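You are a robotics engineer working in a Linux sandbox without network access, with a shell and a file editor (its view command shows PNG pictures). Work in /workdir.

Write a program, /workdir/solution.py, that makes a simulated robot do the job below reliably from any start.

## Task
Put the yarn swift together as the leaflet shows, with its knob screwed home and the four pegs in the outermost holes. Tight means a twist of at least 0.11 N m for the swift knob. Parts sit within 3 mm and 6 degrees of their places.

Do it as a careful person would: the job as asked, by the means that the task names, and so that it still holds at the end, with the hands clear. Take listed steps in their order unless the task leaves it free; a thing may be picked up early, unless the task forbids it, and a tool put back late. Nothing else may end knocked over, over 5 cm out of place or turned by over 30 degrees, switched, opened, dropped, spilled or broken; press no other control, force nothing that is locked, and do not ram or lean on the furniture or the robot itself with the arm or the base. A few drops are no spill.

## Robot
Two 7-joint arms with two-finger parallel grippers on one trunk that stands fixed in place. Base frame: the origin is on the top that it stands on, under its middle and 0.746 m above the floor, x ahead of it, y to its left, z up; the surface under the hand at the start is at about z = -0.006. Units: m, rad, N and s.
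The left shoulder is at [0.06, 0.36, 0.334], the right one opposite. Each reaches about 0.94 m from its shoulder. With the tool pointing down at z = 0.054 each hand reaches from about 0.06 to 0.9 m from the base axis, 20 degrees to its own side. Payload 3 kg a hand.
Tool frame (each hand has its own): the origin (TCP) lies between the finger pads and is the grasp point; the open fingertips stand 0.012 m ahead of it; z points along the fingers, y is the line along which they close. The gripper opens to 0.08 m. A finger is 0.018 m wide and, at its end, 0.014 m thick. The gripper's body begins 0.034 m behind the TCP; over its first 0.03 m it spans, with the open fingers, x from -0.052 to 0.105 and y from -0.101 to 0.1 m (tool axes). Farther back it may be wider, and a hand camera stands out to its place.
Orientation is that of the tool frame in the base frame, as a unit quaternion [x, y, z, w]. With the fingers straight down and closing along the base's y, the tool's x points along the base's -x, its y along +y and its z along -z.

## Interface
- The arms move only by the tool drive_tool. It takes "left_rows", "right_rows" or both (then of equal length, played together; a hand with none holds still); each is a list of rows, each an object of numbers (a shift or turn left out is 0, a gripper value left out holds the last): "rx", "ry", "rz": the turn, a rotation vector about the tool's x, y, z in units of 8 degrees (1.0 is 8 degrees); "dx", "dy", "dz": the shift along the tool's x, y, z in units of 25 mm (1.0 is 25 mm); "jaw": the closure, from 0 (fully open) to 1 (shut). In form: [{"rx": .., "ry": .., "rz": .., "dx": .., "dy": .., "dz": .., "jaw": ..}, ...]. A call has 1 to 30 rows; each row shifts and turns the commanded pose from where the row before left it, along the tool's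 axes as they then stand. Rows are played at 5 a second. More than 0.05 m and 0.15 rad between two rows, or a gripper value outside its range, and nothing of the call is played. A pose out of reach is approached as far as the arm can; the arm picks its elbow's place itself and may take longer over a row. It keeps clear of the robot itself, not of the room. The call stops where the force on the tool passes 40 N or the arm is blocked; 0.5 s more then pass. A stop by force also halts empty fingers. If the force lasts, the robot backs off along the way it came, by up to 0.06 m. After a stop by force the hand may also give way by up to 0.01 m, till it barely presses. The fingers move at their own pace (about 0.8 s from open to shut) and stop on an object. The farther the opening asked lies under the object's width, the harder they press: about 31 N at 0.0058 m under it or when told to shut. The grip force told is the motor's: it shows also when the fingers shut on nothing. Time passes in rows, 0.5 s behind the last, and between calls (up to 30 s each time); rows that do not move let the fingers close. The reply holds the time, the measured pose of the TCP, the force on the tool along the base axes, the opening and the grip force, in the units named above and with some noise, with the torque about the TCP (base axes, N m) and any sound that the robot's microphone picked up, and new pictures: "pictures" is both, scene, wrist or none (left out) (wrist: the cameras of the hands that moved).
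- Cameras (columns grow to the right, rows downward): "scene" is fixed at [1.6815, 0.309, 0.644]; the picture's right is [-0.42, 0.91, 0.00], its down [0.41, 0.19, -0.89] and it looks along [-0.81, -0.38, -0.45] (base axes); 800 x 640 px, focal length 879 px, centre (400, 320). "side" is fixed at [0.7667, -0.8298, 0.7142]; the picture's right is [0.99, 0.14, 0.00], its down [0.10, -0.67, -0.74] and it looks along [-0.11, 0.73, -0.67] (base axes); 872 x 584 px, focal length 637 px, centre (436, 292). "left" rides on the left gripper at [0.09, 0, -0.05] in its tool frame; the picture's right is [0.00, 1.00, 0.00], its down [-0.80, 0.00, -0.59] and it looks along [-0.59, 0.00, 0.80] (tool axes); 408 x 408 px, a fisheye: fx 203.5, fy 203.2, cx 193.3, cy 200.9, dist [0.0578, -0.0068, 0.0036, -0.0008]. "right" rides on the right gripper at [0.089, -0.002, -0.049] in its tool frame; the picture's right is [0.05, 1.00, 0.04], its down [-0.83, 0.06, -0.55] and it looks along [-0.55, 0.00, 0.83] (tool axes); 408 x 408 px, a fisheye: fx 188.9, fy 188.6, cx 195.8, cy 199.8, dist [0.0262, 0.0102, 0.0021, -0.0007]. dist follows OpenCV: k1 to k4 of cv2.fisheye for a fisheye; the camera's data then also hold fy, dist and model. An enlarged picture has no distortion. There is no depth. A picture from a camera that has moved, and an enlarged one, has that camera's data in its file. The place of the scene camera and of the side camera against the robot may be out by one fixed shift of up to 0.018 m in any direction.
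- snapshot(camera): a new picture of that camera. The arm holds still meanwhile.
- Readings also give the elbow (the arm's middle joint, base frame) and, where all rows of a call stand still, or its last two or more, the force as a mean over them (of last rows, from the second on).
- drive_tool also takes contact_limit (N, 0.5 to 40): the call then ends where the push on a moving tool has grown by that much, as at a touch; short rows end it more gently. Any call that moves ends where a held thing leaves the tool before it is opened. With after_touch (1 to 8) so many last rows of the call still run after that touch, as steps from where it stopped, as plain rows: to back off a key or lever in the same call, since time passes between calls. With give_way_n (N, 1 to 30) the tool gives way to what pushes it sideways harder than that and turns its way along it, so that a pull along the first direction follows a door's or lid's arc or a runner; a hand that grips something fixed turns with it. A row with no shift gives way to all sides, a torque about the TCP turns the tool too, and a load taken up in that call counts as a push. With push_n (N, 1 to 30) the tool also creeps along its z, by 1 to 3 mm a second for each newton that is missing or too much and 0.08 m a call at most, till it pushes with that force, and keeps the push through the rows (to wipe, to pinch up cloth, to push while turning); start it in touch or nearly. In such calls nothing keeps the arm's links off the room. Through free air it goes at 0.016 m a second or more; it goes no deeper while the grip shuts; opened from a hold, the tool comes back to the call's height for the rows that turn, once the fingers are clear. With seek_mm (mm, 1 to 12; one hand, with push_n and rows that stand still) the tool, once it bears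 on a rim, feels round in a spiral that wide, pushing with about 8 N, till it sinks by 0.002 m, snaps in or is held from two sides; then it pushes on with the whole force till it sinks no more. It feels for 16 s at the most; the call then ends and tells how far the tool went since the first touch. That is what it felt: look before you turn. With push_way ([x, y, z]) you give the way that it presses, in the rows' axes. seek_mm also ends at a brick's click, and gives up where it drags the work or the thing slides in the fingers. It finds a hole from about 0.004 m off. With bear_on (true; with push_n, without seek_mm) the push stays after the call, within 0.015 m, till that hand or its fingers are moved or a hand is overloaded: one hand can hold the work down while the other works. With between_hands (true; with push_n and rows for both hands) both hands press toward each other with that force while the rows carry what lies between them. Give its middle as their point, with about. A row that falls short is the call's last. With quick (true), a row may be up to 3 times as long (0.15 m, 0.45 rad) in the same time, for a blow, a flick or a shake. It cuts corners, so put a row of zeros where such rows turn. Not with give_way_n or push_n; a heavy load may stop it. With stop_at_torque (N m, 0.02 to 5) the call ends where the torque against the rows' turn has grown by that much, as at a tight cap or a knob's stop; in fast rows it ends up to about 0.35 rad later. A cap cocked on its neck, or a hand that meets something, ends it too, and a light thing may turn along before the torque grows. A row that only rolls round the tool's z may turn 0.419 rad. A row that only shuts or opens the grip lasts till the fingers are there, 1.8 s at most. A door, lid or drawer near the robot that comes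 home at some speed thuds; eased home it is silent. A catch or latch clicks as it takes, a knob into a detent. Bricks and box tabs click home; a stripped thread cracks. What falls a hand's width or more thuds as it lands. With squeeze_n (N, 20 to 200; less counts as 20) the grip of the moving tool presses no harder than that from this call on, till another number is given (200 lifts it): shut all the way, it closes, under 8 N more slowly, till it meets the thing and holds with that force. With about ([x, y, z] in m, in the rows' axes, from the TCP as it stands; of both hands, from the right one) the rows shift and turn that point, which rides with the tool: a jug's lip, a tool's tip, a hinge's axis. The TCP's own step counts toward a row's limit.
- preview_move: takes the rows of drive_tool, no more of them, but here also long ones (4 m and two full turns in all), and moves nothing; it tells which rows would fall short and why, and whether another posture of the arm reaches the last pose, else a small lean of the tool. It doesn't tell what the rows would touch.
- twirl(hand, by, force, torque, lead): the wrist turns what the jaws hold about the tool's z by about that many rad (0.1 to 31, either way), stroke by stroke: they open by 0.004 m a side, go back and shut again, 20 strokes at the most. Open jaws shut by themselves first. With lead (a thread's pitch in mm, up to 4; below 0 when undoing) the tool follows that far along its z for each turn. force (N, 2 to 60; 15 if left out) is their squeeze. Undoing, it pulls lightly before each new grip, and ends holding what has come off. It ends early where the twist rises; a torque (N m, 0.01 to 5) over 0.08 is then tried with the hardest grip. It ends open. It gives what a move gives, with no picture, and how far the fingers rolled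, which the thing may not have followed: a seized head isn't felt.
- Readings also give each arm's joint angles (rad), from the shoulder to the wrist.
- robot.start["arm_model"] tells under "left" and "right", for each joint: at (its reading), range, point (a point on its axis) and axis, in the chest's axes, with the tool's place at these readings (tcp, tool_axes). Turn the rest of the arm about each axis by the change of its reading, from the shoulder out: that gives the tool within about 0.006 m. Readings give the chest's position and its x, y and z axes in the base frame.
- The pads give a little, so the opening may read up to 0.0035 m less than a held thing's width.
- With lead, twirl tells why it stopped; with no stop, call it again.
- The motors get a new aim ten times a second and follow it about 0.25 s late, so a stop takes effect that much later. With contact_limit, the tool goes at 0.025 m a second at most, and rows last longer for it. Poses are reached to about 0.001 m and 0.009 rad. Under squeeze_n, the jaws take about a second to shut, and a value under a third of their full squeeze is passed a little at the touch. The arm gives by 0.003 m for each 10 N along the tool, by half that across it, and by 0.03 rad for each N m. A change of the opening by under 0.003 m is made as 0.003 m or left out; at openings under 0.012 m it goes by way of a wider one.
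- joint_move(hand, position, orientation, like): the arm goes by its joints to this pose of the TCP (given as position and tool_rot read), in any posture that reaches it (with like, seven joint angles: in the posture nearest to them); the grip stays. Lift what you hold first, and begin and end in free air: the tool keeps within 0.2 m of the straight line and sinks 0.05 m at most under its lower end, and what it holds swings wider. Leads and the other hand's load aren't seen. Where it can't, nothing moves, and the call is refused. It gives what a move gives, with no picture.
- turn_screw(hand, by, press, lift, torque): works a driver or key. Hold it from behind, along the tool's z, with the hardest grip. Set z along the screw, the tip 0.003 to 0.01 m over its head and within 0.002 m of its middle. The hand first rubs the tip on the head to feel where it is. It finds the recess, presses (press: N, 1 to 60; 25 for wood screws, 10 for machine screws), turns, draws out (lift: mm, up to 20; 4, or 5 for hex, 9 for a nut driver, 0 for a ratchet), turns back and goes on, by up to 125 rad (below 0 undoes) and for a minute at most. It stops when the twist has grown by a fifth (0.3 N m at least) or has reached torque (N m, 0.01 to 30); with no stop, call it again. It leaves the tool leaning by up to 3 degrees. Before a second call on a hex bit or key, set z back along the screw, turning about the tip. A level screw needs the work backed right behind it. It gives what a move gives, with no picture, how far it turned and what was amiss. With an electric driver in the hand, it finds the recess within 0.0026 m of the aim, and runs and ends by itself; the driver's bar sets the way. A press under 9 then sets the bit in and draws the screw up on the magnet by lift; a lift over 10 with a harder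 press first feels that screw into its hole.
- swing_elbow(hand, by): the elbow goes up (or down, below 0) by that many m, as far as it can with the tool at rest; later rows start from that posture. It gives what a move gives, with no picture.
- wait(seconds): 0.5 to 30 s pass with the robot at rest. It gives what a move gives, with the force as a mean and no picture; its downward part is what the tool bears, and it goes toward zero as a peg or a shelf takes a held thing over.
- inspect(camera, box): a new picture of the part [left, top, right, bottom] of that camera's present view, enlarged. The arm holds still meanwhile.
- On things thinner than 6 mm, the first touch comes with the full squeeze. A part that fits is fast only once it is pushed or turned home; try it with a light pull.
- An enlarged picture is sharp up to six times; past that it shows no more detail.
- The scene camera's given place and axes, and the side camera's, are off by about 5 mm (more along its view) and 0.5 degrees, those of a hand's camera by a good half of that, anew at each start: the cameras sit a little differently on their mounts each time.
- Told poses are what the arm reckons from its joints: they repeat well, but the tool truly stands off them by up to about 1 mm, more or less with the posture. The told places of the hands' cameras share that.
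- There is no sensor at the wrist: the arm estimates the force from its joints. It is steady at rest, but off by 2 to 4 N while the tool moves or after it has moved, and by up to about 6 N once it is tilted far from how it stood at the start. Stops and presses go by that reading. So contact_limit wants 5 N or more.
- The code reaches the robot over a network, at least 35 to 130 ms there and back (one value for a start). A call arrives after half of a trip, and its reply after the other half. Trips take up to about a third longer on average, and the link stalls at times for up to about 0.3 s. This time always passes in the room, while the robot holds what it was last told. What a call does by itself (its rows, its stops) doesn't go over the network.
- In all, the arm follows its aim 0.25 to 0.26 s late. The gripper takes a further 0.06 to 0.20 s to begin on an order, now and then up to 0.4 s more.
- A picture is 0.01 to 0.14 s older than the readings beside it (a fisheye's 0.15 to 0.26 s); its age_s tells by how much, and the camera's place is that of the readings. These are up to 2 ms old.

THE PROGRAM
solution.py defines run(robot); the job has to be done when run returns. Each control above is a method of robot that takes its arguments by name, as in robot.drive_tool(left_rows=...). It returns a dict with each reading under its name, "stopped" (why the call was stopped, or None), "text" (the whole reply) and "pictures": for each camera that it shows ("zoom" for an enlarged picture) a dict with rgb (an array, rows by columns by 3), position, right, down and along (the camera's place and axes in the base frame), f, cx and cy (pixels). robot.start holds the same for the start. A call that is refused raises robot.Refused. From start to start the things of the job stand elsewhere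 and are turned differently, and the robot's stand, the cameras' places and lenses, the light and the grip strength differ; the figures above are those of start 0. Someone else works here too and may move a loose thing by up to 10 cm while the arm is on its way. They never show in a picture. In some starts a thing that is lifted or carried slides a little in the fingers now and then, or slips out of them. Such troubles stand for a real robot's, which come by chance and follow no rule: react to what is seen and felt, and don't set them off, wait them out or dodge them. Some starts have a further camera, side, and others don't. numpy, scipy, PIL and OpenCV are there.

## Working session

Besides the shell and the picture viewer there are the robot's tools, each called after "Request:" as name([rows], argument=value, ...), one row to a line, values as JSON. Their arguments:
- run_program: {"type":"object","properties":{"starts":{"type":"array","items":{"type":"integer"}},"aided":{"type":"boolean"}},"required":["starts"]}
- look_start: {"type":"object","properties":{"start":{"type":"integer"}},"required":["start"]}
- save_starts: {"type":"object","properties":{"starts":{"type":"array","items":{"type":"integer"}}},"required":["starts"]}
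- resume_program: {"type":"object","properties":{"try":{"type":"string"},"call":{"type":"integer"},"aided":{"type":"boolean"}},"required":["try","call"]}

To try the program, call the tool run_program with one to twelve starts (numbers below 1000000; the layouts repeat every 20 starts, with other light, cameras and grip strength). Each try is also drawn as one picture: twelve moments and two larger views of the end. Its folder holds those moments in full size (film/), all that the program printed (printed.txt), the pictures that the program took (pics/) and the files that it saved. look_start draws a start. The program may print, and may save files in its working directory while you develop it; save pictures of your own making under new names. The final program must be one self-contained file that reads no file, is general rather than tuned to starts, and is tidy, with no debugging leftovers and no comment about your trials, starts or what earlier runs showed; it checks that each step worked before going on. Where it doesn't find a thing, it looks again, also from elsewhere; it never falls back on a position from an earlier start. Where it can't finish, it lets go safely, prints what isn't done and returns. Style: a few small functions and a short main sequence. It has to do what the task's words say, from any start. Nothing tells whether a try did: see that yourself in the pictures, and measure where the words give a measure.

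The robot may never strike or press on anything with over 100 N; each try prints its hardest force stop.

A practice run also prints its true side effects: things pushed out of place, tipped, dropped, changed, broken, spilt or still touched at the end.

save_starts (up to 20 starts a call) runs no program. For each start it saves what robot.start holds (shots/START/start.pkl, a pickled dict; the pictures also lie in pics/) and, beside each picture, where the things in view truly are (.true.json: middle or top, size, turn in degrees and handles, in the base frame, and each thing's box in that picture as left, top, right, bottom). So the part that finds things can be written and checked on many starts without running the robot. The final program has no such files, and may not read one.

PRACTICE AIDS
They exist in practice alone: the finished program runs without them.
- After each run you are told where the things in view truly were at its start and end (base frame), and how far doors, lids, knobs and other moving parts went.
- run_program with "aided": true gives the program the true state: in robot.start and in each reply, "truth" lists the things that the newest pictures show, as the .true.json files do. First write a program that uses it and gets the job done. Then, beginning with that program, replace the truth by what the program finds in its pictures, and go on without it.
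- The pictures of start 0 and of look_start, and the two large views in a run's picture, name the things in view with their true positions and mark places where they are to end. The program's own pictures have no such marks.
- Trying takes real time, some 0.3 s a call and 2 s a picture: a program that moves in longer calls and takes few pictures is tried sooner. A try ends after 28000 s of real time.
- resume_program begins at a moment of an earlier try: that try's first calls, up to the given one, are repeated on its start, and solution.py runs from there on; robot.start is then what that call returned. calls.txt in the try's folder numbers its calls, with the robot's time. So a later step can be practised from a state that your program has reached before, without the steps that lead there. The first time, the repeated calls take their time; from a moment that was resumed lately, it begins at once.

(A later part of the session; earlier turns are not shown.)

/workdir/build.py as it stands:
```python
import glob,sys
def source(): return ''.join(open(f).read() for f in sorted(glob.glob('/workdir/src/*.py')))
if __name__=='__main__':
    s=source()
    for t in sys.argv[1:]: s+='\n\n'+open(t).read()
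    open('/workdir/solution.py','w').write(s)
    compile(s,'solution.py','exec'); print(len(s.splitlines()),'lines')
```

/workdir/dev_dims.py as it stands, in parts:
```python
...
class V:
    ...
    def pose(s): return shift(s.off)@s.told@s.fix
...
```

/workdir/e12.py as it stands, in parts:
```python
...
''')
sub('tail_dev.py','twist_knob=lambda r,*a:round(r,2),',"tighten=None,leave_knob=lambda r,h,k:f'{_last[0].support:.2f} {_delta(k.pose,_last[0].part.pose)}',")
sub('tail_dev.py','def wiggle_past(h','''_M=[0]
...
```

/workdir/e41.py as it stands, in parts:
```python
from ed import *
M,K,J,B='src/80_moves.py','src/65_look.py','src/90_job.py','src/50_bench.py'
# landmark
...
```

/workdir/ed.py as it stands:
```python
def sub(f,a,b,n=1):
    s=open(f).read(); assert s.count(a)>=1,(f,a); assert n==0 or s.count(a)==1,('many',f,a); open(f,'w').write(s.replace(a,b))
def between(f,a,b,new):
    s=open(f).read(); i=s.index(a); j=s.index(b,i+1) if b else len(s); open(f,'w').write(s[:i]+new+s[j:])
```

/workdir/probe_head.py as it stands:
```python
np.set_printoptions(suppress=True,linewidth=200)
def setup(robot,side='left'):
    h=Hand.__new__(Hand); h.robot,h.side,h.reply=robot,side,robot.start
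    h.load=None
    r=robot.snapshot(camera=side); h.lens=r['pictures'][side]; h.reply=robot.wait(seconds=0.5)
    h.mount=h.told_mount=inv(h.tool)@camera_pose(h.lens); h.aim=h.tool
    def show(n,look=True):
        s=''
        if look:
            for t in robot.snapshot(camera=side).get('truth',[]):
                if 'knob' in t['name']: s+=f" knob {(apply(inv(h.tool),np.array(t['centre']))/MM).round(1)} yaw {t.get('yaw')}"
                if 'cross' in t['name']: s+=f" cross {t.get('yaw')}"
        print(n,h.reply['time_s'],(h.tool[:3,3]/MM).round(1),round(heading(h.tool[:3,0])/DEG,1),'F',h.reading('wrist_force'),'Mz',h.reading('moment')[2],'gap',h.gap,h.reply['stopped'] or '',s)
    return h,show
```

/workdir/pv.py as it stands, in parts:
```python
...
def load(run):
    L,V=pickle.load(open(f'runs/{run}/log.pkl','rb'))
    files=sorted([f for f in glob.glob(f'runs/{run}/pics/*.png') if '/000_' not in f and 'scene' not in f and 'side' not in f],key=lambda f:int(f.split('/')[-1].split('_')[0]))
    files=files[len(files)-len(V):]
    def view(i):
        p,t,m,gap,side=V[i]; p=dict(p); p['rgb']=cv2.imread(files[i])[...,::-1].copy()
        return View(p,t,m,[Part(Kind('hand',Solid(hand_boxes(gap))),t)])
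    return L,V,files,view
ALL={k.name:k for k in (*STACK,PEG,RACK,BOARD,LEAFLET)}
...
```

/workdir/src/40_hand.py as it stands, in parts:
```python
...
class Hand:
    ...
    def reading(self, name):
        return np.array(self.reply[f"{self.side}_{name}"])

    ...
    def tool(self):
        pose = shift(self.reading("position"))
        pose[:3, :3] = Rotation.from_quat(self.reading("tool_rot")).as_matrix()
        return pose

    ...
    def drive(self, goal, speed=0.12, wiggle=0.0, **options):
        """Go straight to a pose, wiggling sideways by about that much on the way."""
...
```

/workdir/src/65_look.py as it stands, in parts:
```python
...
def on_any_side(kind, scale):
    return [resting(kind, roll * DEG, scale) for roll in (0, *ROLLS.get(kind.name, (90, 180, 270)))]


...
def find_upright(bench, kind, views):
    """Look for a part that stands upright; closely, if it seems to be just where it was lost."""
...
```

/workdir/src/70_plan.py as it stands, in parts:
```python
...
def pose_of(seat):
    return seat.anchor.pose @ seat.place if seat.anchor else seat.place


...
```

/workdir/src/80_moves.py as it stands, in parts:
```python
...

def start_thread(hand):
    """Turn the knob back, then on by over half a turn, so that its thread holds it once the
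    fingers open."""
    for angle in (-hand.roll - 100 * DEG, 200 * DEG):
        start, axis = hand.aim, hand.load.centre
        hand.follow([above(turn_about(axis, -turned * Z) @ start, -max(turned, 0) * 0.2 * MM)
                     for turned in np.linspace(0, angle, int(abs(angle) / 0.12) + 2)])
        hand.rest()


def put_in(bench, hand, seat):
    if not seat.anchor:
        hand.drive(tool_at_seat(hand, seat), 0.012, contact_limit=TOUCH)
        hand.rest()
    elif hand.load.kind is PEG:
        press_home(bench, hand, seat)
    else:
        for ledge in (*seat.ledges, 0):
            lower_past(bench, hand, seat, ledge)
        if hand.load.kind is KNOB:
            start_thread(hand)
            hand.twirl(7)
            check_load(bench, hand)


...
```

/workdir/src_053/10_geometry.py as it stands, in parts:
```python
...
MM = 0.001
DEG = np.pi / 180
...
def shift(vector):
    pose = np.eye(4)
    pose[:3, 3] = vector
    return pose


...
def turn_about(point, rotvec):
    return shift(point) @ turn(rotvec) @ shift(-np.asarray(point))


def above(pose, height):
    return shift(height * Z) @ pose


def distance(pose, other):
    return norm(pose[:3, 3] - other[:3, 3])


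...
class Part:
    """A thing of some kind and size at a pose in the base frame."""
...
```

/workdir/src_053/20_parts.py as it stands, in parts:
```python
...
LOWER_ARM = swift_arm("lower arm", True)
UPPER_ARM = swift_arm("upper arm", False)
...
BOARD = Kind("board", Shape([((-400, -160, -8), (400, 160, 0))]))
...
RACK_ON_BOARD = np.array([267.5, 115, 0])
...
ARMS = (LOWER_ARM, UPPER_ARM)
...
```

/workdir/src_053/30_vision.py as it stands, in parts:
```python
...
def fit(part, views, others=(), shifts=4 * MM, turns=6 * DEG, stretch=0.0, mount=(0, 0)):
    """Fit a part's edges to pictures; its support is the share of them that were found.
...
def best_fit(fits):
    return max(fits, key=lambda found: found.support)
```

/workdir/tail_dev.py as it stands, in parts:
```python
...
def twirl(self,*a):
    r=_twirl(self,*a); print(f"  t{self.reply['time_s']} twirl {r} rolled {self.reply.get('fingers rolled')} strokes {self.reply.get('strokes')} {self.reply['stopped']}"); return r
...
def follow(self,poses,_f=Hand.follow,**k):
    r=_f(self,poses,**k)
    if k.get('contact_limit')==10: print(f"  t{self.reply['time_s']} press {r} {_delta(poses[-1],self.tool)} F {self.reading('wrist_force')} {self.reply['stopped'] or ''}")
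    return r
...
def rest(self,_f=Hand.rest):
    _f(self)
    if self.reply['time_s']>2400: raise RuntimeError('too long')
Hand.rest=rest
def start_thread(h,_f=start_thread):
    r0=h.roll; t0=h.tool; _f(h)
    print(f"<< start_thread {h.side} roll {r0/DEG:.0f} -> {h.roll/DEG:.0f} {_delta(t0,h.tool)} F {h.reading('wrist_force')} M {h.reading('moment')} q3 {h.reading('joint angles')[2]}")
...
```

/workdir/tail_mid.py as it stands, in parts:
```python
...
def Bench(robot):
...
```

```bash
cd /workdir && cat pv.py | head -40; grep -h "turned with its knob" -B6 runs/059_start{905,911,917}/printed.txt | cut -c1-170; for r in 04{0,1,2,3,4,5,6,7,8,9} 050 051; do echo $r $(ls -d runs/${r}_* | wc -l) $(grep -h "turned with its" runs/${r}_*/printed.txt | wc -l); done | tr '\n' ';'
```

```text
"""pv.py run out cols w measure-numbers... : pictures of logged measures with the fitted model drawn"""
import sys,glob,pickle
from lib import *
def load(run):
    L,V=pickle.load(open(f'runs/{run}/log.pkl','rb'))
    files=sorted([f for f in glob.glob(f'runs/{run}/pics/*.png') if '/000_' not in f and 'scene' not in f and 'side' not in f],key=lambda f:int(f.split('/')[-1].split('_')[0]))
    files=files[len(files)-len(V):]
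    def view(i):
        p,t,m,gap,side=V[i]; p=dict(p); p['rgb']=cv2.imread(files[i])[...,::-1].copy()
        return View(p,t,m,[Part(Kind('hand',Solid(hand_boxes(gap))),t)])
    return L,V,files,view
ALL={k.name:k for k in (*STACK,PEG,RACK,BOARD,LEAFLET)}
if __name__=='__main__':
    L,V,files,view=load(sys.argv[1]); print(len(V),len(files)); ims=[]
    for a in sys.argv[5:]:
        raw=a.endswith('r'); e=L[int(a.rstrip('r'))]
        for i in e['views']:
            v=view(i); im=draw([] if raw else [Part(ALL[e['kind']],e['after'],e['scale'])],v)
            cv2.putText(im,f"#{a} {files[i].split('/')[-1]}",(5,30),0,1,(0,255,255),2); ims.append(im)
    mont(ims,sys.argv[2],int(sys.argv[3]),int(sys.argv[4]))
  t817.9 drive left True [627. -79. 117.] d [-0.5  0.2 -0.5] r [ 0.16 -0.04 -0.  ] F [1.  0.  1.3] gap 45.3  
  t818.7 drive left True [627. -79. 117.] d [ 0.2 -0.2  0.5] r [-0.  0. -0.] F [ 0.6 -0.4  0.8] gap 45.3  
<< leave_knob 0.86 d [ 0.01 -0.1  -0.08] r [-0.03  0.07 10.86] cpu 0.1
  t820.9 gap 57.3 -> 57.4 grip 0.0 F [ 0.1 -0.8  0.7] 
  t822.5 drive left True [627. -79. 187.] d [-0.   0.3  0.3] r [-0.06  0.1  -0.51] F [-0.2  0.   0.5] gap 57.4  
  #67 measure False 0.13 upper arm [634.5 -73.7  62.7] tilt [ 0.4 -0.6] yaw -39.9 d [4.34 6.67 0.07] r [ 0.79  0.35 -1.8 ]
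Looking again, as the swift has turned with its knob.
--
  t883.0 drive left True [631. -91. 114.] d [-0.6  0.3  0.1] r [-0.  0.  0.] F [ 0.2  0.6 -3.1] gap 42.6  
  t883.8 drive left True [630. -91. 114.] d [ 0.  -0.2  0.1] r [-0.  0.  0.] F [ 0.2  0.7 -3. ] gap 42.6  
<< leave_knob 0.85 d [ 0.35 -0.18 -0.23] r [ 0.04 -0.03 12.44] cpu 0.1
  t886.3 gap 54.6 -> 54.5 grip 0.0 F [ 0.2  0.7 -2.9] 
  t887.9 drive left True [630. -91. 184.] d [ 0.3 -1.2 -0.1] r [-0.  0.  0.] F [-0.1  2.  -3. ] gap 54.5  
  #69 measure False 0.12 upper arm [626.9 -91.5  63. ] tilt [ 0.4 -1. ] yaw -30.7 d [-3.39  1.1  -0.06] r [1.09 0.51 1.93]
Looking again, as the swift has turned with its knob.
--
  t888.5 drive left True [ 610. -116.  118.] d [-0.5  0.2 -0.5] r [-0.07  0.09 -0.  ] F [0.5 1.5 0.1] gap 42.3  
  t889.4 drive left True [ 610. -115.  118.] d [ 0.2 -0.1 -0.5] r [-0. -0. -0.] F [0.5 1.5 0.2] gap 42.3  
<< leave_knob 0.81 d [ 0.25 -0.47 -0.08] r [ -0.04   0.12 -12.33] cpu 0.1
  t891.8 gap 54.3 -> 54.5 grip 0.0 F [0.5 1.7 0.1] 
  t893.4 drive left True [ 610. -115.  188.] d [ 0.1 -0.5 -0.1] r [-0. -0. -0.] F [ 1.   0.5 -0.1] gap 54.5  
  #70 measure False 0.04 upper arm [ 606.1 -117.    67.1] tilt [ 0.6 -0.5] yaw 138.3 d [-3.97 -1.11  0.1 ] r [0.51 0.4  2.21]
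Looking again, as the swift has turned with its knob.
040 12 0;041 12 0;042 12 1;043 12 0;044 12 1;045 1 0;046 1 0;047 1 0;048 1 0;049 1 0;050 3 0;051 12 0;
```

```bash
cd /workdir && for s in 905 911 917 904; do echo $s; grep -h "<< start_thread" -B2 -A5 runs/059_start$s/printed.txt | grep -v " gap [0-9.]* -> " | cut -c1-150; done; python pv.py 059_start918 /tmp/a.png 4 330 36 43 44 47
```

```text
905
  t542.7 drive left True [629. -80. 116.] d [-0.53  0.49 -0.23] r [-0.02 -0.18  0.24] F [ 0.3 -1.6 -0.5] gap 32.3  
  #60 measure True 0.87 knob [628.1 -79.3  97.5] tilt [-0.1  0.2] yaw -39.1 d [ 0.07  0.06 -0.  ] r [-0.11 -0.02 -1.07]
<< start_thread left roll -15 -> 90 d [-0.6  0.9 -0.7] r [  -0.03   -0.1  -115.24] F [-2.4  1.   1.6] M [-0.24  0.18  0.11] q3 0.387
  t590.5 twirl False rolled None strokes None None
  t593.0 drive left True [627. -79. 183.] d [-0.3  0.9  0.2] r [-0. -0. -0.] F [ 1.2 -1.3  0.5] gap 62.7  
  #61 measure False 0.13 upper arm [639.5 -99.2  61.9] tilt [-0.   0.3] yaw -45.9 d [ 10.36 -18.24  -0.8 ] r [-0.07 -0.1  -7.79]
  #62 measure True 0.90 knob [626.2 -78.7  95. ] tilt [0.1 0.1] yaw -144.4 d [-1.67 -0.24 -1.57] r [ 0.02 -0.09  9.93]
911
  t637.9 drive right True [630. -92. 114.] d [-0.04 -0.06  0.3 ] r [-0.07  0.08 -0.29] F [-0.9  0.9  2.7] gap 30.0  
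  #62 measure True 0.76 knob [630.2 -91.7  97.6] tilt [0.2 0. ] yaw -3.6 d [-0.01  0.24  0.54] r [ 0.02  0.02 -0.16]
<< start_thread right roll 13 -> 92 d [ 0.4  0.8 -1.8] r [ -0.11  -0.25 -86.05] F [-0.7  1.7 -1.1] M [-0.2  -0.22  0.16] q3 -0.267
  t688.6 twirl False rolled None strokes None None
  t691.3 drive right True [632. -92. 181.] d [-0.2 -0.4 -0.4] r [ 0. -0. -0.] F [0.5 1.8 0.2] gap 59.2  
  #63 measure False 0.14 upper arm [627.1 -94.5  63.1] tilt [-0.1  0.1] yaw -34.2 d [-3.68 -2.14 -0.04] r [ 0.   0.  -1.6]
  #64 measure True 0.90 knob [631.6 -91.5  93.8] tilt [-0.1  0.1] yaw -98.5 d [ 0.86 -0.43 -1.61] r [ 0.09 -0.02 -8.78]
917
  t573.4 drive right True [ 613. -118.  118.] d [-0.18 -0.24  0.63] r [ 0.22 -0.15  0.14] F [0.5 0.  2. ] gap 30.6  
  #62 measure True 0.83 knob [ 612.6 -118.6  100.9] tilt [ 0.1 -0. ] yaw -72.8 d [-0.35 -0.21 -0.17] r [-0.23  0.12  1.12]
<< start_thread right roll -7 -> 91 d [ 1.1 -0.9 -1.4] r [  -0.01    0.36 -107.35] F [ 0.8  0.4 -0.6] M [-0.19  0.08 -0.02] q3 -0.309
  t622.4 twirl False rolled None strokes None None
  t625.0 drive right True [ 612. -117.  185.] d [-0.1 -0.4  0. ] r [-0.  0.  0.] F [ 1.2 -0.5 -1.3] gap 60.0  
  #63 measure False 0.06 upper arm [ 600.2 -121.6   66.9] tilt [0.2 0. ] yaw 138.7 d [-12.48  -3.94  -0.05] r [0.01 0.   2.62]
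  #64 measure True 0.92 knob [ 612.3 -117.5   99.5] tilt [ 0.2 -0. ] yaw -172.1 d [-0.89  0.41 -0.03] r [-0.23 -0.06  8.05]
904
  t575.4 drive left True [629. -64. 112.] d [-0.33  0.51  0.31] r [ 0.06  0.   -0.02] F [-1.4 -0.9 -0.8] gap 31.1  
  #56 measure True 0.75 knob [628.8 -63.5  95.1] tilt [ 0.3 -0.1] yaw -90.6 d [-0.09 -0.24  0.06] r [ 0.    0.23 -0.03]
<< start_thread left roll 9 -> 91 d [ 0.3  0.4 -1.4] r [  0.09   0.09 -91.29] F [-1.1 -0.1 -3.3] M [-0.04 -0.08 -0.01] q3 0.332
  t624.5 twirl False rolled None strokes None None
  t627.0 drive left True [629. -62. 179.] d [-0.5  0.   0.2] r [ 0.    0.   -0.15] F [ 0.1  1.  -0.8] gap 60.3  
  #57 measure True 0.87 upper arm [628.3 -63.1  60.5] tilt [ 0.1 -0. ] yaw 142.5 d [-1.4   0.49  0.13] r [-0.02 -0.   -7.47]
  #58 measure True 0.91 knob [629.  -62.9  92.2] tilt [ 0.1 -0.2] yaw 167.0 d [-0.54  0.4  -1.44] r [ -0.08   0.22 -11.18]
625 625
```

View /tmp/a.png

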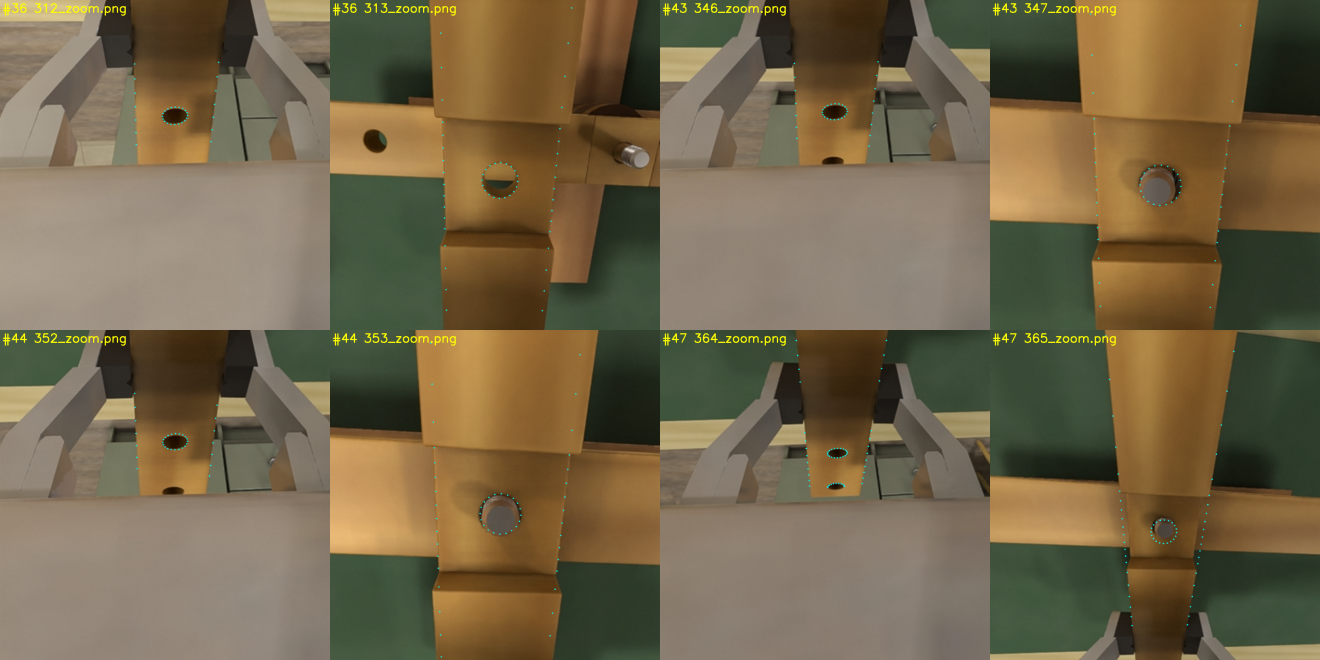

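Request:
save_starts(starts=[918,938,958,978,998,1018,1038,1058,1078,1098,1118,1138,1158,1178,1198,1218,1238,1258,1278,1298])

```text
shots/918: start.pkl, pics/000_scene.true.json, pics/000_right.true.json, pics/000_left.true.json, pics/000_side.true.json
shots/938: start.pkl, pics/000_scene.true.json, pics/000_right.true.json, pics/000_left.true.json, pics/000_side.true.json
shots/958: start.pkl, pics/000_scene.true.json, pics/000_right.true.json, pics/000_left.true.json, pics/000_side.true.json
shots/978: start.pkl, pics/000_scene.true.json, pics/000_right.true.json, pics/000_left.true.json, pics/000_side.true.json
shots/998: start.pkl, pics/000_scene.true.json, pics/000_right.true.json, pics/000_left.true.json, pics/000_side.true.json
shots/1018: start.pkl, pics/000_scene.true.json, pics/000_right.true.json, pics/000_left.true.json, pics/000_side.true.json
shots/1038: start.pkl, pics/000_scene.true.json, pics/000_right.true.json, pics/000_left.true.json, pics/000_side.true.json
shots/1058: start.pkl, pics/000_scene.true.json, pics/000_right.true.json, pics/000_left.true.json, pics/000_side.true.json
shots/1078: start.pkl, pics/000_scene.true.json, pics/000_right.true.json, pics/000_left.true.json, pics/000_side.true.json
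shots/1098: start.pkl, pics/000_scene.true.json, pics/000_right.true.json, pics/000_left.true.json, pics/000_side.true.json
shots/1118: start.pkl, pics/000_scene.true.json, pics/000_right.true.json, pics/000_left.true.json, pics/000_side.true.json
shots/1138: start.pkl, pics/000_scene.true.json, pics/000_right.true.json, pics/000_left.true.json, pics/000_side.true.json
shots/1158: start.pkl, pics/000_scene.true.json, pics/000_right.true.json, pics/000_left.true.json, pics/000_side.true.json
shots/1178: start.pkl, pics/000_scene.true.json, pics/000_right.true.json, pics/000_left.true.json, pics/000_side.true.json
shots/1198: start.pkl, pics/000_scene.true.json, pics/000_right.true.json, pics/000_left.true.json, pics/000_side.true.json
shots/1218: start.pkl, pics/000_scene.true.json, pics/000_right.true.json, pics/000_left.true.json, pics/000_side.true.json
shots/1238: start.pkl, pics/000_scene.true.json, pics/000_right.true.json, pics/000_left.true.json, pics/000_side.true.json
shots/1258: start.pkl, pics/000_scene.true.json, pics/000_right.true.json, pics/000_left.true.json, pics/000_side.true.json
shots/1278: start.pkl, pics/000_scene.true.json, pics/000_right.true.json, pics/000_left.true.json, pics/000_side.true.json
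shots/1298: start.pkl, pics/000_scene.true.json, pics/000_right.true.json, pics/000_left.true.json, pics/000_side.true.json
```

```bash
cd /workdir && cat > tilts.py <<'E'
import json,glob,collections,sys
n=0
for d in sorted(glob.glob('shots/*'),key=lambda d:int(d.split('/')[1])):
    seen={}
    for f in glob.glob(d+'/**/*.true.json',recursive=True):
        J=json.load(open(f)); J=J if isinstance(J,list) else J.get('things',J)
        for t in J: seen[(t['name'],tuple(t['centre']))]=t
    n+=1
    odd=[(t['name'],t['centre'],t.get('yaw'),t['tilt']) for t in seen.values() if t.get('tilt',0)>8 and 'leaflet' not in t['name']]
    if odd: print(d,odd)
print(n,'starts')
E
python tilts.py; python - <<'E'
import json,glob
for s in (18,918,938,958):
    f=glob.glob(f'/workdir/shots/{s}/**/*scene*.true.json',recursive=True)
    if f:
        J=json.load(open(f[0])); J=J if isinstance(J,list) else J.get('things',J)
        print(s,[(t['centre'],t['yaw'],t['tilt']) for t in J if 'arm' in t['name']])
E
```

```text
shots/0 [('swift arm', [0.863, -0.031, 0.01], -132.0, 180)]
shots/1 [('swift arm', [0.907, 0.101, 0.009], -91.0, 180)]
shots/2 [('swift arm', [0.86, -0.04, 0.017], 55.0, 180)]
shots/3 [('swift arm', [0.726, -0.024, 0.008], -115.0, 180)]
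shots/4 [('turned spacer', [0.737, -0.284, 0.015], -97.0, 14), ('swift arm', [0.843, 0.042, 0.008], -109.0, 180)]
shots/5 [('swift arm', [0.838, 0.015, 0.008], -129.0, 180)]
shots/6 [('swift arm', [0.868, -0.079, 0.008], -123.0, 180)]
shots/7 [('swift arm', [0.835, 0.004, 0.012], -127.0, 180)]
shots/8 [('swift arm', [0.776, 0.043, 0.009], -136.0, 180)]
shots/9 [('swift arm', [0.841, -0.007, 0.008], -135.0, 180)]
shots/10 [('swift arm', [0.839, -0.064, 0.01], -135.0, 180)]
shots/11 [('swift arm', [0.852, 0.024, 0.013], -129.0, 180)]
shots/12 [('swift arm', [0.858, -0.03, 0.013], -124.0, 180), ('nylon ring', [0.622, -0.407, 0.005], 77.0, 19)]
shots/13 [('cross foot', [0.468, -0.009, 0.01], 59.0, 12), ('swift arm', [0.831, 0.084, 0.01], -124.0, 180)]
shots/14 [('swift arm', [0.814, -0.008, 0.007], -128.0, 180)]
shots/15 [('swift arm', [0.827, 0.032, 0.015], 48.0, 180)]
shots/16 [('swift arm', [0.845, -0.06, 0.01], 49.0, 180)]
shots/17 [('cross foot', [0.306, -0.243, 0.015], -130.0, 15), ('swift arm', [0.839, -0.042, 0.016], -137.0, 180), ('swift knob', [0.778, -0.233, 0.015], 0.0, 56)]
shots/18 [('swift arm', [0.85, -0.097, 0.013], -124.0, 180)]
shots/19 [('swift arm', [0.798, -0.141, 0.015], -126.0, 180), ('nylon ring', [0.577, -0.488, 0.007], -58.0, 16)]
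shots/20 [('swift arm', [0.863, -0.031, 0.01], -132.0, 180)]
shots/21 [('swift arm', [0.907, 0.101, 0.009], -91.0, 180)]
shots/22 [('swift arm', [0.86, -0.04, 0.017], 55.0, 180)]
shots/24 [('turned spacer', [0.737, -0.284, 0.015], -97.0, 14), ('swift arm', [0.843, 0.042, 0.008], -109.0, 180)]
shots/33 [('cross foot', [0.468, -0.009, 0.01], 59.0, 12), ('swift arm', [0.831, 0.084, 0.01], -124.0, 180)]
shots/37 [('cross foot', [0.306, -0.243, 0.015], -130.0, 15), ('swift arm', [0.839, -0.041, 0.016], -137.0, 180), ('swift knob', [0.778, -0.232, 0.015], 0.0, 56)]
shots/41 [('swift arm', [0.907, 0.101, 0.009], -91.0, 180)]
shots/57 [('cross foot', [0.306, -0.243, 0.015], -130.0, 15), ('swift arm', [0.839, -0.042, 0.016], -137.0, 180), ('swift knob', [0.778, -0.233, 0.015], 0.0, 56)]
shots/918 [('swift arm', [0.85, -0.097, 0.013], -124.0, 180)]
shots/938 [('swift arm', [0.85, -0.097, 0.013], -124.0, 180)]
shots/958 [('swift arm', [0.85, -0.098, 0.013], -124.0, 180)]
shots/978 [('swift arm', [0.85, -0.097, 0.013], -124.0, 180)]
shots/998 [('swift arm', [0.85, -0.097, 0.013], -124.0, 180)]
shots/1001 [('swift arm', [0.907, 0.101, 0.009], -91.0, 180)]
shots/1017 [('cross foot', [0.306, -0.243, 0.015], -130.0, 15), ('swift arm', [0.839, -0.041, 0.016], -137.0, 180), ('swift knob', [0.778, -0.232, 0.015], 0.0, 56)]
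shots/1018 [('swift arm', [0.85, -0.097, 0.013], -124.0, 180)]
shots/1038 [('swift arm', [0.85, -0.097, 0.013], -124.0, 180)]
shots/1058 [('swift arm', [0.85, -0.098, 0.013], -124.0, 180)]
shots/1078 [('swift arm', [0.85, -0.097, 0.013], -124.0, 180)]
shots/1098 [('swift arm', [0.85, -0.098, 0.013], -124.0, 180)]
shots/1118 [('swift arm', [0.85, -0.097, 0.013], -124.0, 180)]
shots/1138 [('swift arm', [0.85, -0.097, 0.013], -124.0, 180)]
shots/1158 [('swift arm', [0.85, -0.097, 0.013], -124.0, 180)]
shots/1178 [('swift arm', [0.85, -0.097, 0.013], -124.0, 180)]
shots/1198 [('swift arm', [0.85, -0.097, 0.013], -124.0, 180)]
shots/1218 [('swift arm', [0.85, -0.097, 0.013], -124.0, 180)]
shots/1238 [('swift arm', [0.85, -0.097, 0.013], -124.0, 180)]
shots/1258 [('swift arm', [0.85, -0.097, 0.013], -124.0, 180)]
shots/1278 [('swift arm', [0.85, -0.097, 0.013], -124.0, 180)]
shots/1298 [('swift arm', [0.85, -0.097, 0.013], -124.0, 180)]
shots/77777 [('cross foot', [0.306, -0.243, 0.015], -130.0, 15), ('swift arm', [0.839, -0.041, 0.016], -137.0, 180), ('swift knob', [0.778, -0.232, 0.015], 0.0, 56)]
shots/500013 [('cross foot', [0.468, -0.009, 0.01], 59.0, 12), ('swift arm', [0.831, 0.084, 0.01], -124.0, 180)]
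52 starts
18 [([0.727, -0.359, 0.005], 40.0, 0), ([0.85, -0.097, 0.013], -124.0, 180)]
918 [([0.727, -0.359, 0.005], 40.0, 0), ([0.85, -0.097, 0.013], -124.0, 180)]
938 [([0.727, -0.359, 0.005], 40.0, 0), ([0.85, -0.097, 0.013], -124.0, 180)]
958 [([0.727, -0.359, 0.005], 40.0, 0), ([0.85, -0.098, 0.013], -124.0, 180)]
```

```bash
cd /workdir && cat lib.py | head -12; sed -n '/^def fit/,$p' src/30_vision.py | tail -n +11; cat > t40.py <<'E'
from lib import *
from pv import load, ALL
import glob,sys
runs=[d.split('/')[1] for d in sorted(glob.glob('runs/*/log.pkl')) if d.split('/')[1][:3] in ('043','044','051','059')]
for run in runs[int(sys.argv[1])::2]:
    try: L,V,files,view=load(run)
    except Exception as e: continue
    if not L: continue
    n0=L[0]['views'][0]
    idx=[i for i in range(n0-21,n0) if 'dist' not in V[i][0] and V[i][1][2,3]>0.3]
    tiles=[view(i) for i in idx]; out=run[4:]+f' {len(tiles)}'
    for name,other in (('lower arm',UPPER_ARM),('upper arm',LOWER_ARM)):
        es=[e for e in L if e['kind']==name and e['support']>0.61]
        if not es: continue
        e=es[0]; close=[view(i) for i in e['views']]
        for vs in (tiles,close):
            s=[max(fit(Part(k,e['after'],e['scale']),vs,(),sh*MM,tu*DEG).support for sh,tu in ((2,3),(4,6))) for k in (ALL[name],other)]
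            out+=f' | {s[0]:.2f} {s[0]-s[1]:+.2f}'
        out+='  '
    print(out,flush=True)
E
(python t40.py 0 > /tmp/o0 & python t40.py 1 > /tmp/o1; wait); sort /tmp/o0 /tmp/o1
```

```text
import glob,pickle,time,sys
for _f in sorted(glob.glob('/workdir/src/*.py')): exec(compile(open(_f).read(),_f,'exec'))
from mont import mont
from truth import truth
np.set_printoptions(suppress=True,linewidth=200)
def draw(parts,view,k=2,camera=None,im=None,col=(255,255,0),others=()):
    if im is None: im=cv2.resize(view.picture['rgb'][...,::-1],None,fx=k,fy=k,interpolation=cv2.INTER_CUBIC)
    camera=view.camera if camera is None else camera
    for part in parts:
        P=part.point(part.shape.points[part.outline(camera[:3,3],[*view.blockers,*others])])
        uv,ok=project(view.picture,camera,P)
        for u in uv[ok]: cv2.circle(im,tuple((((u+.5)*k-.5)*16).astype(int).tolist()),20,col,-1,cv2.LINE_AA,4)
    state, span = np.zeros(len(slack)), 2.5 * max(np.max(shifts), mount[0])
    while True:
        pose = shift(state[:3]) @ turn_about(part.centre, part.axes @ state[3:6]) @ part.pose
        moved = Part(part.kind, pose, part.scale * (1 + state[6]))
        correction, drifts = shift(state[7:10]) @ turn(state[10:13]), state[13:].reshape(-1, 3)
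        slopes, edges = gather_edges(moved, views, others, correction, drifts, span)
        if not edges:
            return Fit(part, 0.0, np.eye(4))
        if span < max(0.5 * MM, 2 * np.median(edges.pixel)):
            met = (abs(edges.offsets) < 0.9 * edges.pixel + 0.15 * MM) & (edges.strengths > 0.2)
            return Fit(moved, met.any(1).sum() / (len(met) + 5), correction)
        step = rough_step(slopes, edges, slack, span) if span > 3 * MM else np.zeros(len(slack))
        state = state + fine_step(slopes, edges, state, slack, step, span)
        span *= 0.6


def best_fit(fits):
    return max(fits, key=lambda found: found.support)
start500 14 | 0.86 +0.11 | 0.95 +0.17   | 0.90 +0.18 | 0.97 +0.16  
start501 10 | 0.88 +0.15 | 0.95 +0.19   | 0.92 +0.18 | 0.96 +0.14  
start502 12 | 0.81 +0.11 | 0.97 +0.15   | 0.90 +0.18 | 0.88 +0.19  
start503 14 | 0.87 +0.10 | 0.97 +0.21   | 0.94 +0.14 | 0.97 +0.20  
start506 12 | 0.91 +0.10 | 0.97 +0.24   | 0.91 +0.16 | 0.89 +0.18  
start508 14 | 0.86 +0.13 | 0.97 +0.21   | 0.91 +0.16 | 0.97 +0.20  
start510 14 | 0.90 +0.07 | 0.97 +0.21   | 0.90 +0.17 | 0.97 +0.16  
start512 14 | 0.88 +0.13 | 0.96 +0.18   | 0.93 +0.16 | 0.97 +0.18  
start514 14 | 0.75 +0.11 | 0.97 +0.27   | 0.78 +0.15 | 0.97 +0.16  
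start515 14 | 0.86 +0.11 | 0.95 +0.19   | 0.87 +0.15 | 0.87 +0.21  
start516 12 | 0.90 +0.09 | 0.97 +0.26   | 0.92 +0.14 | 0.96 +0.14  
start517 12 | 0.82 +0.09 | 0.97 +0.22   | 0.87 +0.16 | 0.97 +0.18  
start600 14 | 0.92 +0.14 | 0.95 +0.21   | 0.92 +0.17 | 0.97 +0.16  
start602 12 | 0.88 +0.09 | 0.96 +0.14   | 0.90 +0.14 | 0.89 +0.18  
start606 12 | 0.88 +0.10 | 0.96 +0.13   | 0.86 +0.14 | 0.97 +0.17  
start608 14 | 0.86 +0.12 | 0.97 +0.20   | 0.26 +0.03 | 0.97 +0.15  
start610 14 | 0.92 +0.08 | 0.96 +0.20   | 0.92 +0.16 | 0.97 +0.17  
start612 14 | 0.89 +0.13 | 0.97 +0.21   | 0.93 +0.14 | 0.97 +0.12  
start615 14 | 0.90 +0.13 | 0.96 +0.22   | 0.90 +0.16 | 0.91 +0.19  
start616 12 | 0.87 +0.07 | 0.96 +0.22   | 0.90 +0.18 | 0.97 +0.18  
start621 10 | 0.91 +0.18 | 0.97 +0.19   | 0.96 +0.14 | 0.97 +0.15  
start624 14 | 0.93 +0.12 | 0.96 +0.22   | 0.94 +0.14 | 0.97 +0.12  
start625 14 | 0.87 +0.12 | 0.96 +0.14   | 0.92 +0.16 | 0.88 +0.18  
start637 12 | 0.87 +0.11 | 0.97 +0.16   | 0.90 +0.16 | 0.97 +0.21  
start808 14 | 0.78 +0.12 | 0.97 +0.22   | 0.86 +0.16 | 0.96 +0.18  
start901 10 | 0.91 +0.21 | 0.95 +0.18   | 0.92 +0.17 | 0.96 +0.14  
start903 14 | 0.84 +0.10 | 0.97 +0.18   | 0.90 +0.12 | 0.97 +0.16  
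start904 14 | 0.89 +0.09 | 0.96 +0.22   | 0.93 +0.12 | 0.95 +0.10  
start905 14 | 0.86 +0.10 | 0.96 +0.15   | 0.89 +0.16 | 0.97 +0.15  
start907 14 | 0.90 +0.13 | 0.97 +0.15   | 0.92 +0.18 | 0.88 +0.17  
start908 14 | 0.89 +0.14 | 0.97 +0.16   | 0.89 +0.15 | 0.97 +0.21  
start911 12 | 0.87 +0.11 | 0.95 +0.16   | 0.90 +0.15 | 0.98 +0.13  
start913 14 | 0.80 +0.10 | 0.96 +0.17   | 0.85 +0.17 | 0.98 +0.15  
start914 14 | 0.89 +0.08 | 0.97 +0.22   | 0.90 +0.16 | 0.97 +0.16  
start917 12 | 0.87 +0.10 | 0.96 +0.15   | 0.89 +0.16 | 0.97 +0.14  
start918 14 | 0.74 -0.15 | 0.77 -0.20   | 0.63 -0.10 | 0.79 -0.17  
```

```bash
cd /workdir && grep "<< search" runs/059_start918/printed.txt | grep "lower arm" | head -1 | cut -c1-200; awk '$2>572 && $2<592' runs/059_start917/calls.txt | tr '\n' ';'; python - <<'E'
from ed import *
between('src/65_look.py',"def is_convincing(","def on_any_side(",'''def is_mistaken(part, views):
    """Whether what was taken for one of the arms has its notch on the side of the other."""
    rivals = (fit(Part(kind, part.pose, part.scale), views) for kind in 2 * ARMS)
    return part.kind in ARMS and best_fit(rivals).part.kind is not part.kind


def is_convincing(found, views, least):
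    """Whether a fit has that support, and not just because other things hide most of it."""
    return (found.support > least and fit(found.part, views, (), MM, DEG).support > 0.25
            and not is_mistaken(found.part, views))


''')
E
cat > probe_tw.py <<'E'
def run(robot):
    side='right'
    h,show=setup(robot,side)
    def truth(n):
        T={t['name']:t for t in robot.snapshot(camera=side).get('truth',[])}
        print(n,(h.tool[:3,3]/MM).round(1),'F',h.reading('wrist_force'),[(T[k]['centre'],T[k]['yaw'],T[k]['tilt']) for k in ('swift knob','spindle foot') if k in T])
    axis=np.array([612.6,-118.6,0])*MM
    truth('start')
    h.drive(turn_about(axis,45*DEG*Z)@h.aim); h.rest(); truth('back')
    h.drive(above(h.aim,-1.5*MM)); h.rest(); truth('pressed')
    for i in range(7):
        start=h.aim
        h.follow([above(turn_about(axis,-a*DEG*Z)@start,-a/360*1.25*MM) for a in np.linspace(6,30,5)]); h.rest(); truth((i+1)*30)
    h.twirl(7); truth('twirled')
E
python build.py probe_head.py probe_tw.py
```

```text
<< search 0.74 lower arm [848.3 -96.1   6.4] tilt [1. 0.] yaw 55.8 | 0.72 lower arm [ 724.4 -355.9   -0.3] tilt [ 1.5 -0.8] yaw -140.6 cpu 2.6
403 573.4 s drive_tool;404 574.6 s wait;405 574.7 s inspect;406 578.5 s drive_tool;407 579.6 s wait;408 586.2 s drive_tool;409 587.1 s drive_tool;410 588.2 s wait;2057 lines
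```

Request:
resume_program(try="059_start917", call=405, aided=true)

```text
start 917: the program ran to its end; ended at 655 s after 33 calls; force stops 0; side effects: the hand isn't clear of swift arm1; picture: runs/061_start917/film.png
truly, at the start (base frame, m): cross foot middle [0.306, -0.243, 0.015], turned -130.0 degrees; turned spacer middle [0.726, -0.306, 0.018], turned 16.0 degrees; swift arm middle [0.495, -0.368, 0.016], turned 91.0 degrees; swift arm middle [0.839, -0.042, 0.016], turned -137.0 degrees; nylon ring middle [0.405, -0.296, 0.011], turned -124.0 degrees; skein peg middle [0.689, 0.067, 0.055], turned 7.0 degrees; skein peg middle [0.718, 0.097, 0.055], turned 133.0 degrees; skein peg middle [0.747, 0.127, 0.055], turned -132.0 degrees; skein peg middle [0.776, 0.157, 0.055], turned -125.0 degrees; swift knob middle [0.778, -0.233, 0.015], turned 0.0 degrees; spindle foot middle [0.613, -0.119, 0.054], turned 46.0 degrees; yarn swift leaflet middle [0.341, 0.089, 0.132], turned 40.0 degrees; green project board middle [0.637, -0.142, 0.012], turned 46.0 degrees
truly, at the end (base frame, m): cross foot middle [0.613, -0.119, 0.018], turned 144.0 degrees; turned spacer middle [0.612, -0.119, 0.048], turned 39.0 degrees; swift arm middle [0.613, -0.119, 0.075], turned -128.0 degrees; swift arm middle [0.613, -0.12, 0.075], turned 141.0 degrees; nylon ring middle [0.613, -0.12, 0.087], turned -75.0 degrees; skein peg middle [0.689, 0.067, 0.055], turned 7.0 degrees; skein peg middle [0.718, 0.097, 0.055], turned 133.0 degrees; skein peg middle [0.747, 0.127, 0.055], turned -132.0 degrees; skein peg middle [0.776, 0.157, 0.055], turned -125.0 degrees; swift knob middle [0.613, -0.12, 0.109], turned -25.0 degrees; spindle foot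 middle [0.613, -0.12, 0.054], turned 54.0 degrees; green project board middle [0.637, -0.142, 0.012], turned 46.0 degrees; yarn swift leaflet middle [0.341, 0.089, 0.132], turned 40.0 degrees; teal t-shirt middle [0.497, 0.521, 0.028], its own corners (two of the hem, then the upper outer ends) [[0.53, 0.464, 0.001], [0.57, 0.547, 0.001], [0.567, 0.587, 0.001], [0.472, 0.431, 0.001]], the middle of its top edge [0.44, 0.605, 0.002], 20% lying open
start [ 613.1 -117.6  118.3] F [0.8 0.1 2.2] [([0.613, -0.119, 0.111], -147.0, 0), ([0.613, -0.119, 0.054], 46.0, 0)]
back [ 612.3 -117.1  117.8] F [ 0.4  0.4 -0.8] [([0.613, -0.118, 0.111], -135.0, 0), ([0.613, -0.118, 0.054], 56.0, 0)]
pressed [ 612.3 -117.1  117.8] F [-0.9 -0.1  3.7] [([0.613, -0.118, 0.111], -135.0, 0), ([0.613, -0.118, 0.054], 56.0, 0)]
30 [ 613.4 -117.2  117.7] F [-0.3 -0.1  4.6] [([0.613, -0.119, 0.111], -165.0, 0), ([0.613, -0.118, 0.054], 56.0, 0)]
60 [ 613.7 -117.2  117.5] F [-1.1  1.9  3.8] [([0.613, -0.118, 0.111], 165.0, 0), ([0.613, -0.118, 0.054], 56.0, 0)]
90 [ 614.1 -117.8  117.2] F [0.  1.1 3.7] [([0.613, -0.119, 0.111], 136.0, 0), ([0.613, -0.118, 0.054], 56.0, 0)]
120 [ 613.8 -118.2  117.1] F [1.8 0.4 3.5] [([0.613, -0.119, 0.111], 105.0, 0), ([0.613, -0.119, 0.054], 55.0, 0)]
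150 [ 614.  -119.1  117.1] F [2.8 1.9 2.5] [([0.613, -0.119, 0.111], 75.0, 0), ([0.613, -0.119, 0.054], 55.0, 0)]
180 [ 613.3 -119.8  116.8] F [3.7 1.7 2.9] [([0.613, -0.119, 0.111], 46.0, 0), ([0.613, -0.119, 0.055], 55.0, 0)]
210 [ 612.8 -120.   116.9] F [3.5 0.4 1.6] [([0.613, -0.119, 0.111], 16.0, 0), ([0.613, -0.12, 0.055], 55.0, 0)]
twirled [ 613.  -120.2  114.7] F [ 1.   0.9 -2. ] [([0.613, -0.12, 0.109], -25.0, 0), ([0.613, -0.12, 0.054], 54.0, 0)]
```

```bash
cd /workdir && python - <<'E'
from ed import *
between('src/80_moves.py',"def start_thread(","def put_in(",'''def start_thread(hand, seat):
    """Turn the knob on as far as the wrist goes, so that its thread holds it when it is let go."""
    spindle = pose_of(seat)[:3, 3]
    hand.follow([above(turn_about(spindle, -angle * Z) @ hand.aim, -(1 + 0.2 * angle) * MM)
                 for angle in np.arange(0, 150 * DEG - hand.roll, 0.12)])


''')
sub('src/80_moves.py',"            start_thread(hand)\n","            start_thread(hand, seat)\n")
sub('tail_dev.py',"def start_thread(h,_f=start_thread):","def start_thread(h,s,_f=start_thread):")
sub('tail_dev.py',"t0=h.tool; _f(h)","t0=h.tool; _f(h,s)")
E
cat > t41.py <<'E'
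from lib import *
from pv import load, ALL
import glob,sys
runs=[d.split('/')[1] for d in sorted(glob.glob('runs/*/log.pkl')) if d.split('/')[1][:3] in ('043','051','059')]
for run in runs[int(sys.argv[1])::2]:
    L,V,files,view=load(run)
    n0=L[0]['views'][0]
    tiles=[view(i) for i in range(n0-21,n0) if 'dist' not in V[i][0] and V[i][1][2,3]>0.3]
    O={o[0]:Part(ALL[o[0]],o[1],o[2]) for o in L[0]['others']}; O[L[0]['kind']]=Part(ALL[L[0]['kind']],L[0]['before'],L[0]['scale'])
    b=Bench.__new__(Bench); r=O['peg rack']; b.board=Part(BOARD,r.pose@shift(-RACK_ON_BOARD*r.scale*MM),r.scale); b.lost=[]
    b.things=[O[k] for k in ('leaflet','spindle foot','peg rack','cross foot')]; out=run[9:]
    for k in ARMS:
        p=find_upright(b,k,tiles); out+=' '+(f'{distance(p.pose,O[k.name].pose)/MM:.0f}' if p else 'NONE')
        if p: b.things.append(p)
    print(out,end='; ',flush=True)
E
(python t41.py 0 > /tmp/o0 & python t41.py 1 > /tmp/o1; wait); cat /tmp/o0 /tmp/o1
```

```text
500 0 0; 502 1 0; 506 1 2; 510 0 1; 514 2 6; 516 1 1; 600 1 1; 606 1 1; 610 1 1; 615 0 0; 621 1 1; 625 1 1; 808 2 1; 903 2 2; 905 2 1; 908 1 1; 913 1 0; 917 1 2; 501 1 1; 503 0 0; 508 1 1; 512 0 0; 515 1 1; 517 0 0; 602 0 0; 608 1 2; 612 3 2; 616 2 2; 624 1 0; 637 0 1; 901 0 0; 904 1 0; 907 1 0; 911 0 0; 914 0 0; 918 288 288; 
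```

```bash
cd /workdir && python build.py tail_log.py tail_dev.py
```

```text
2119 lines
```

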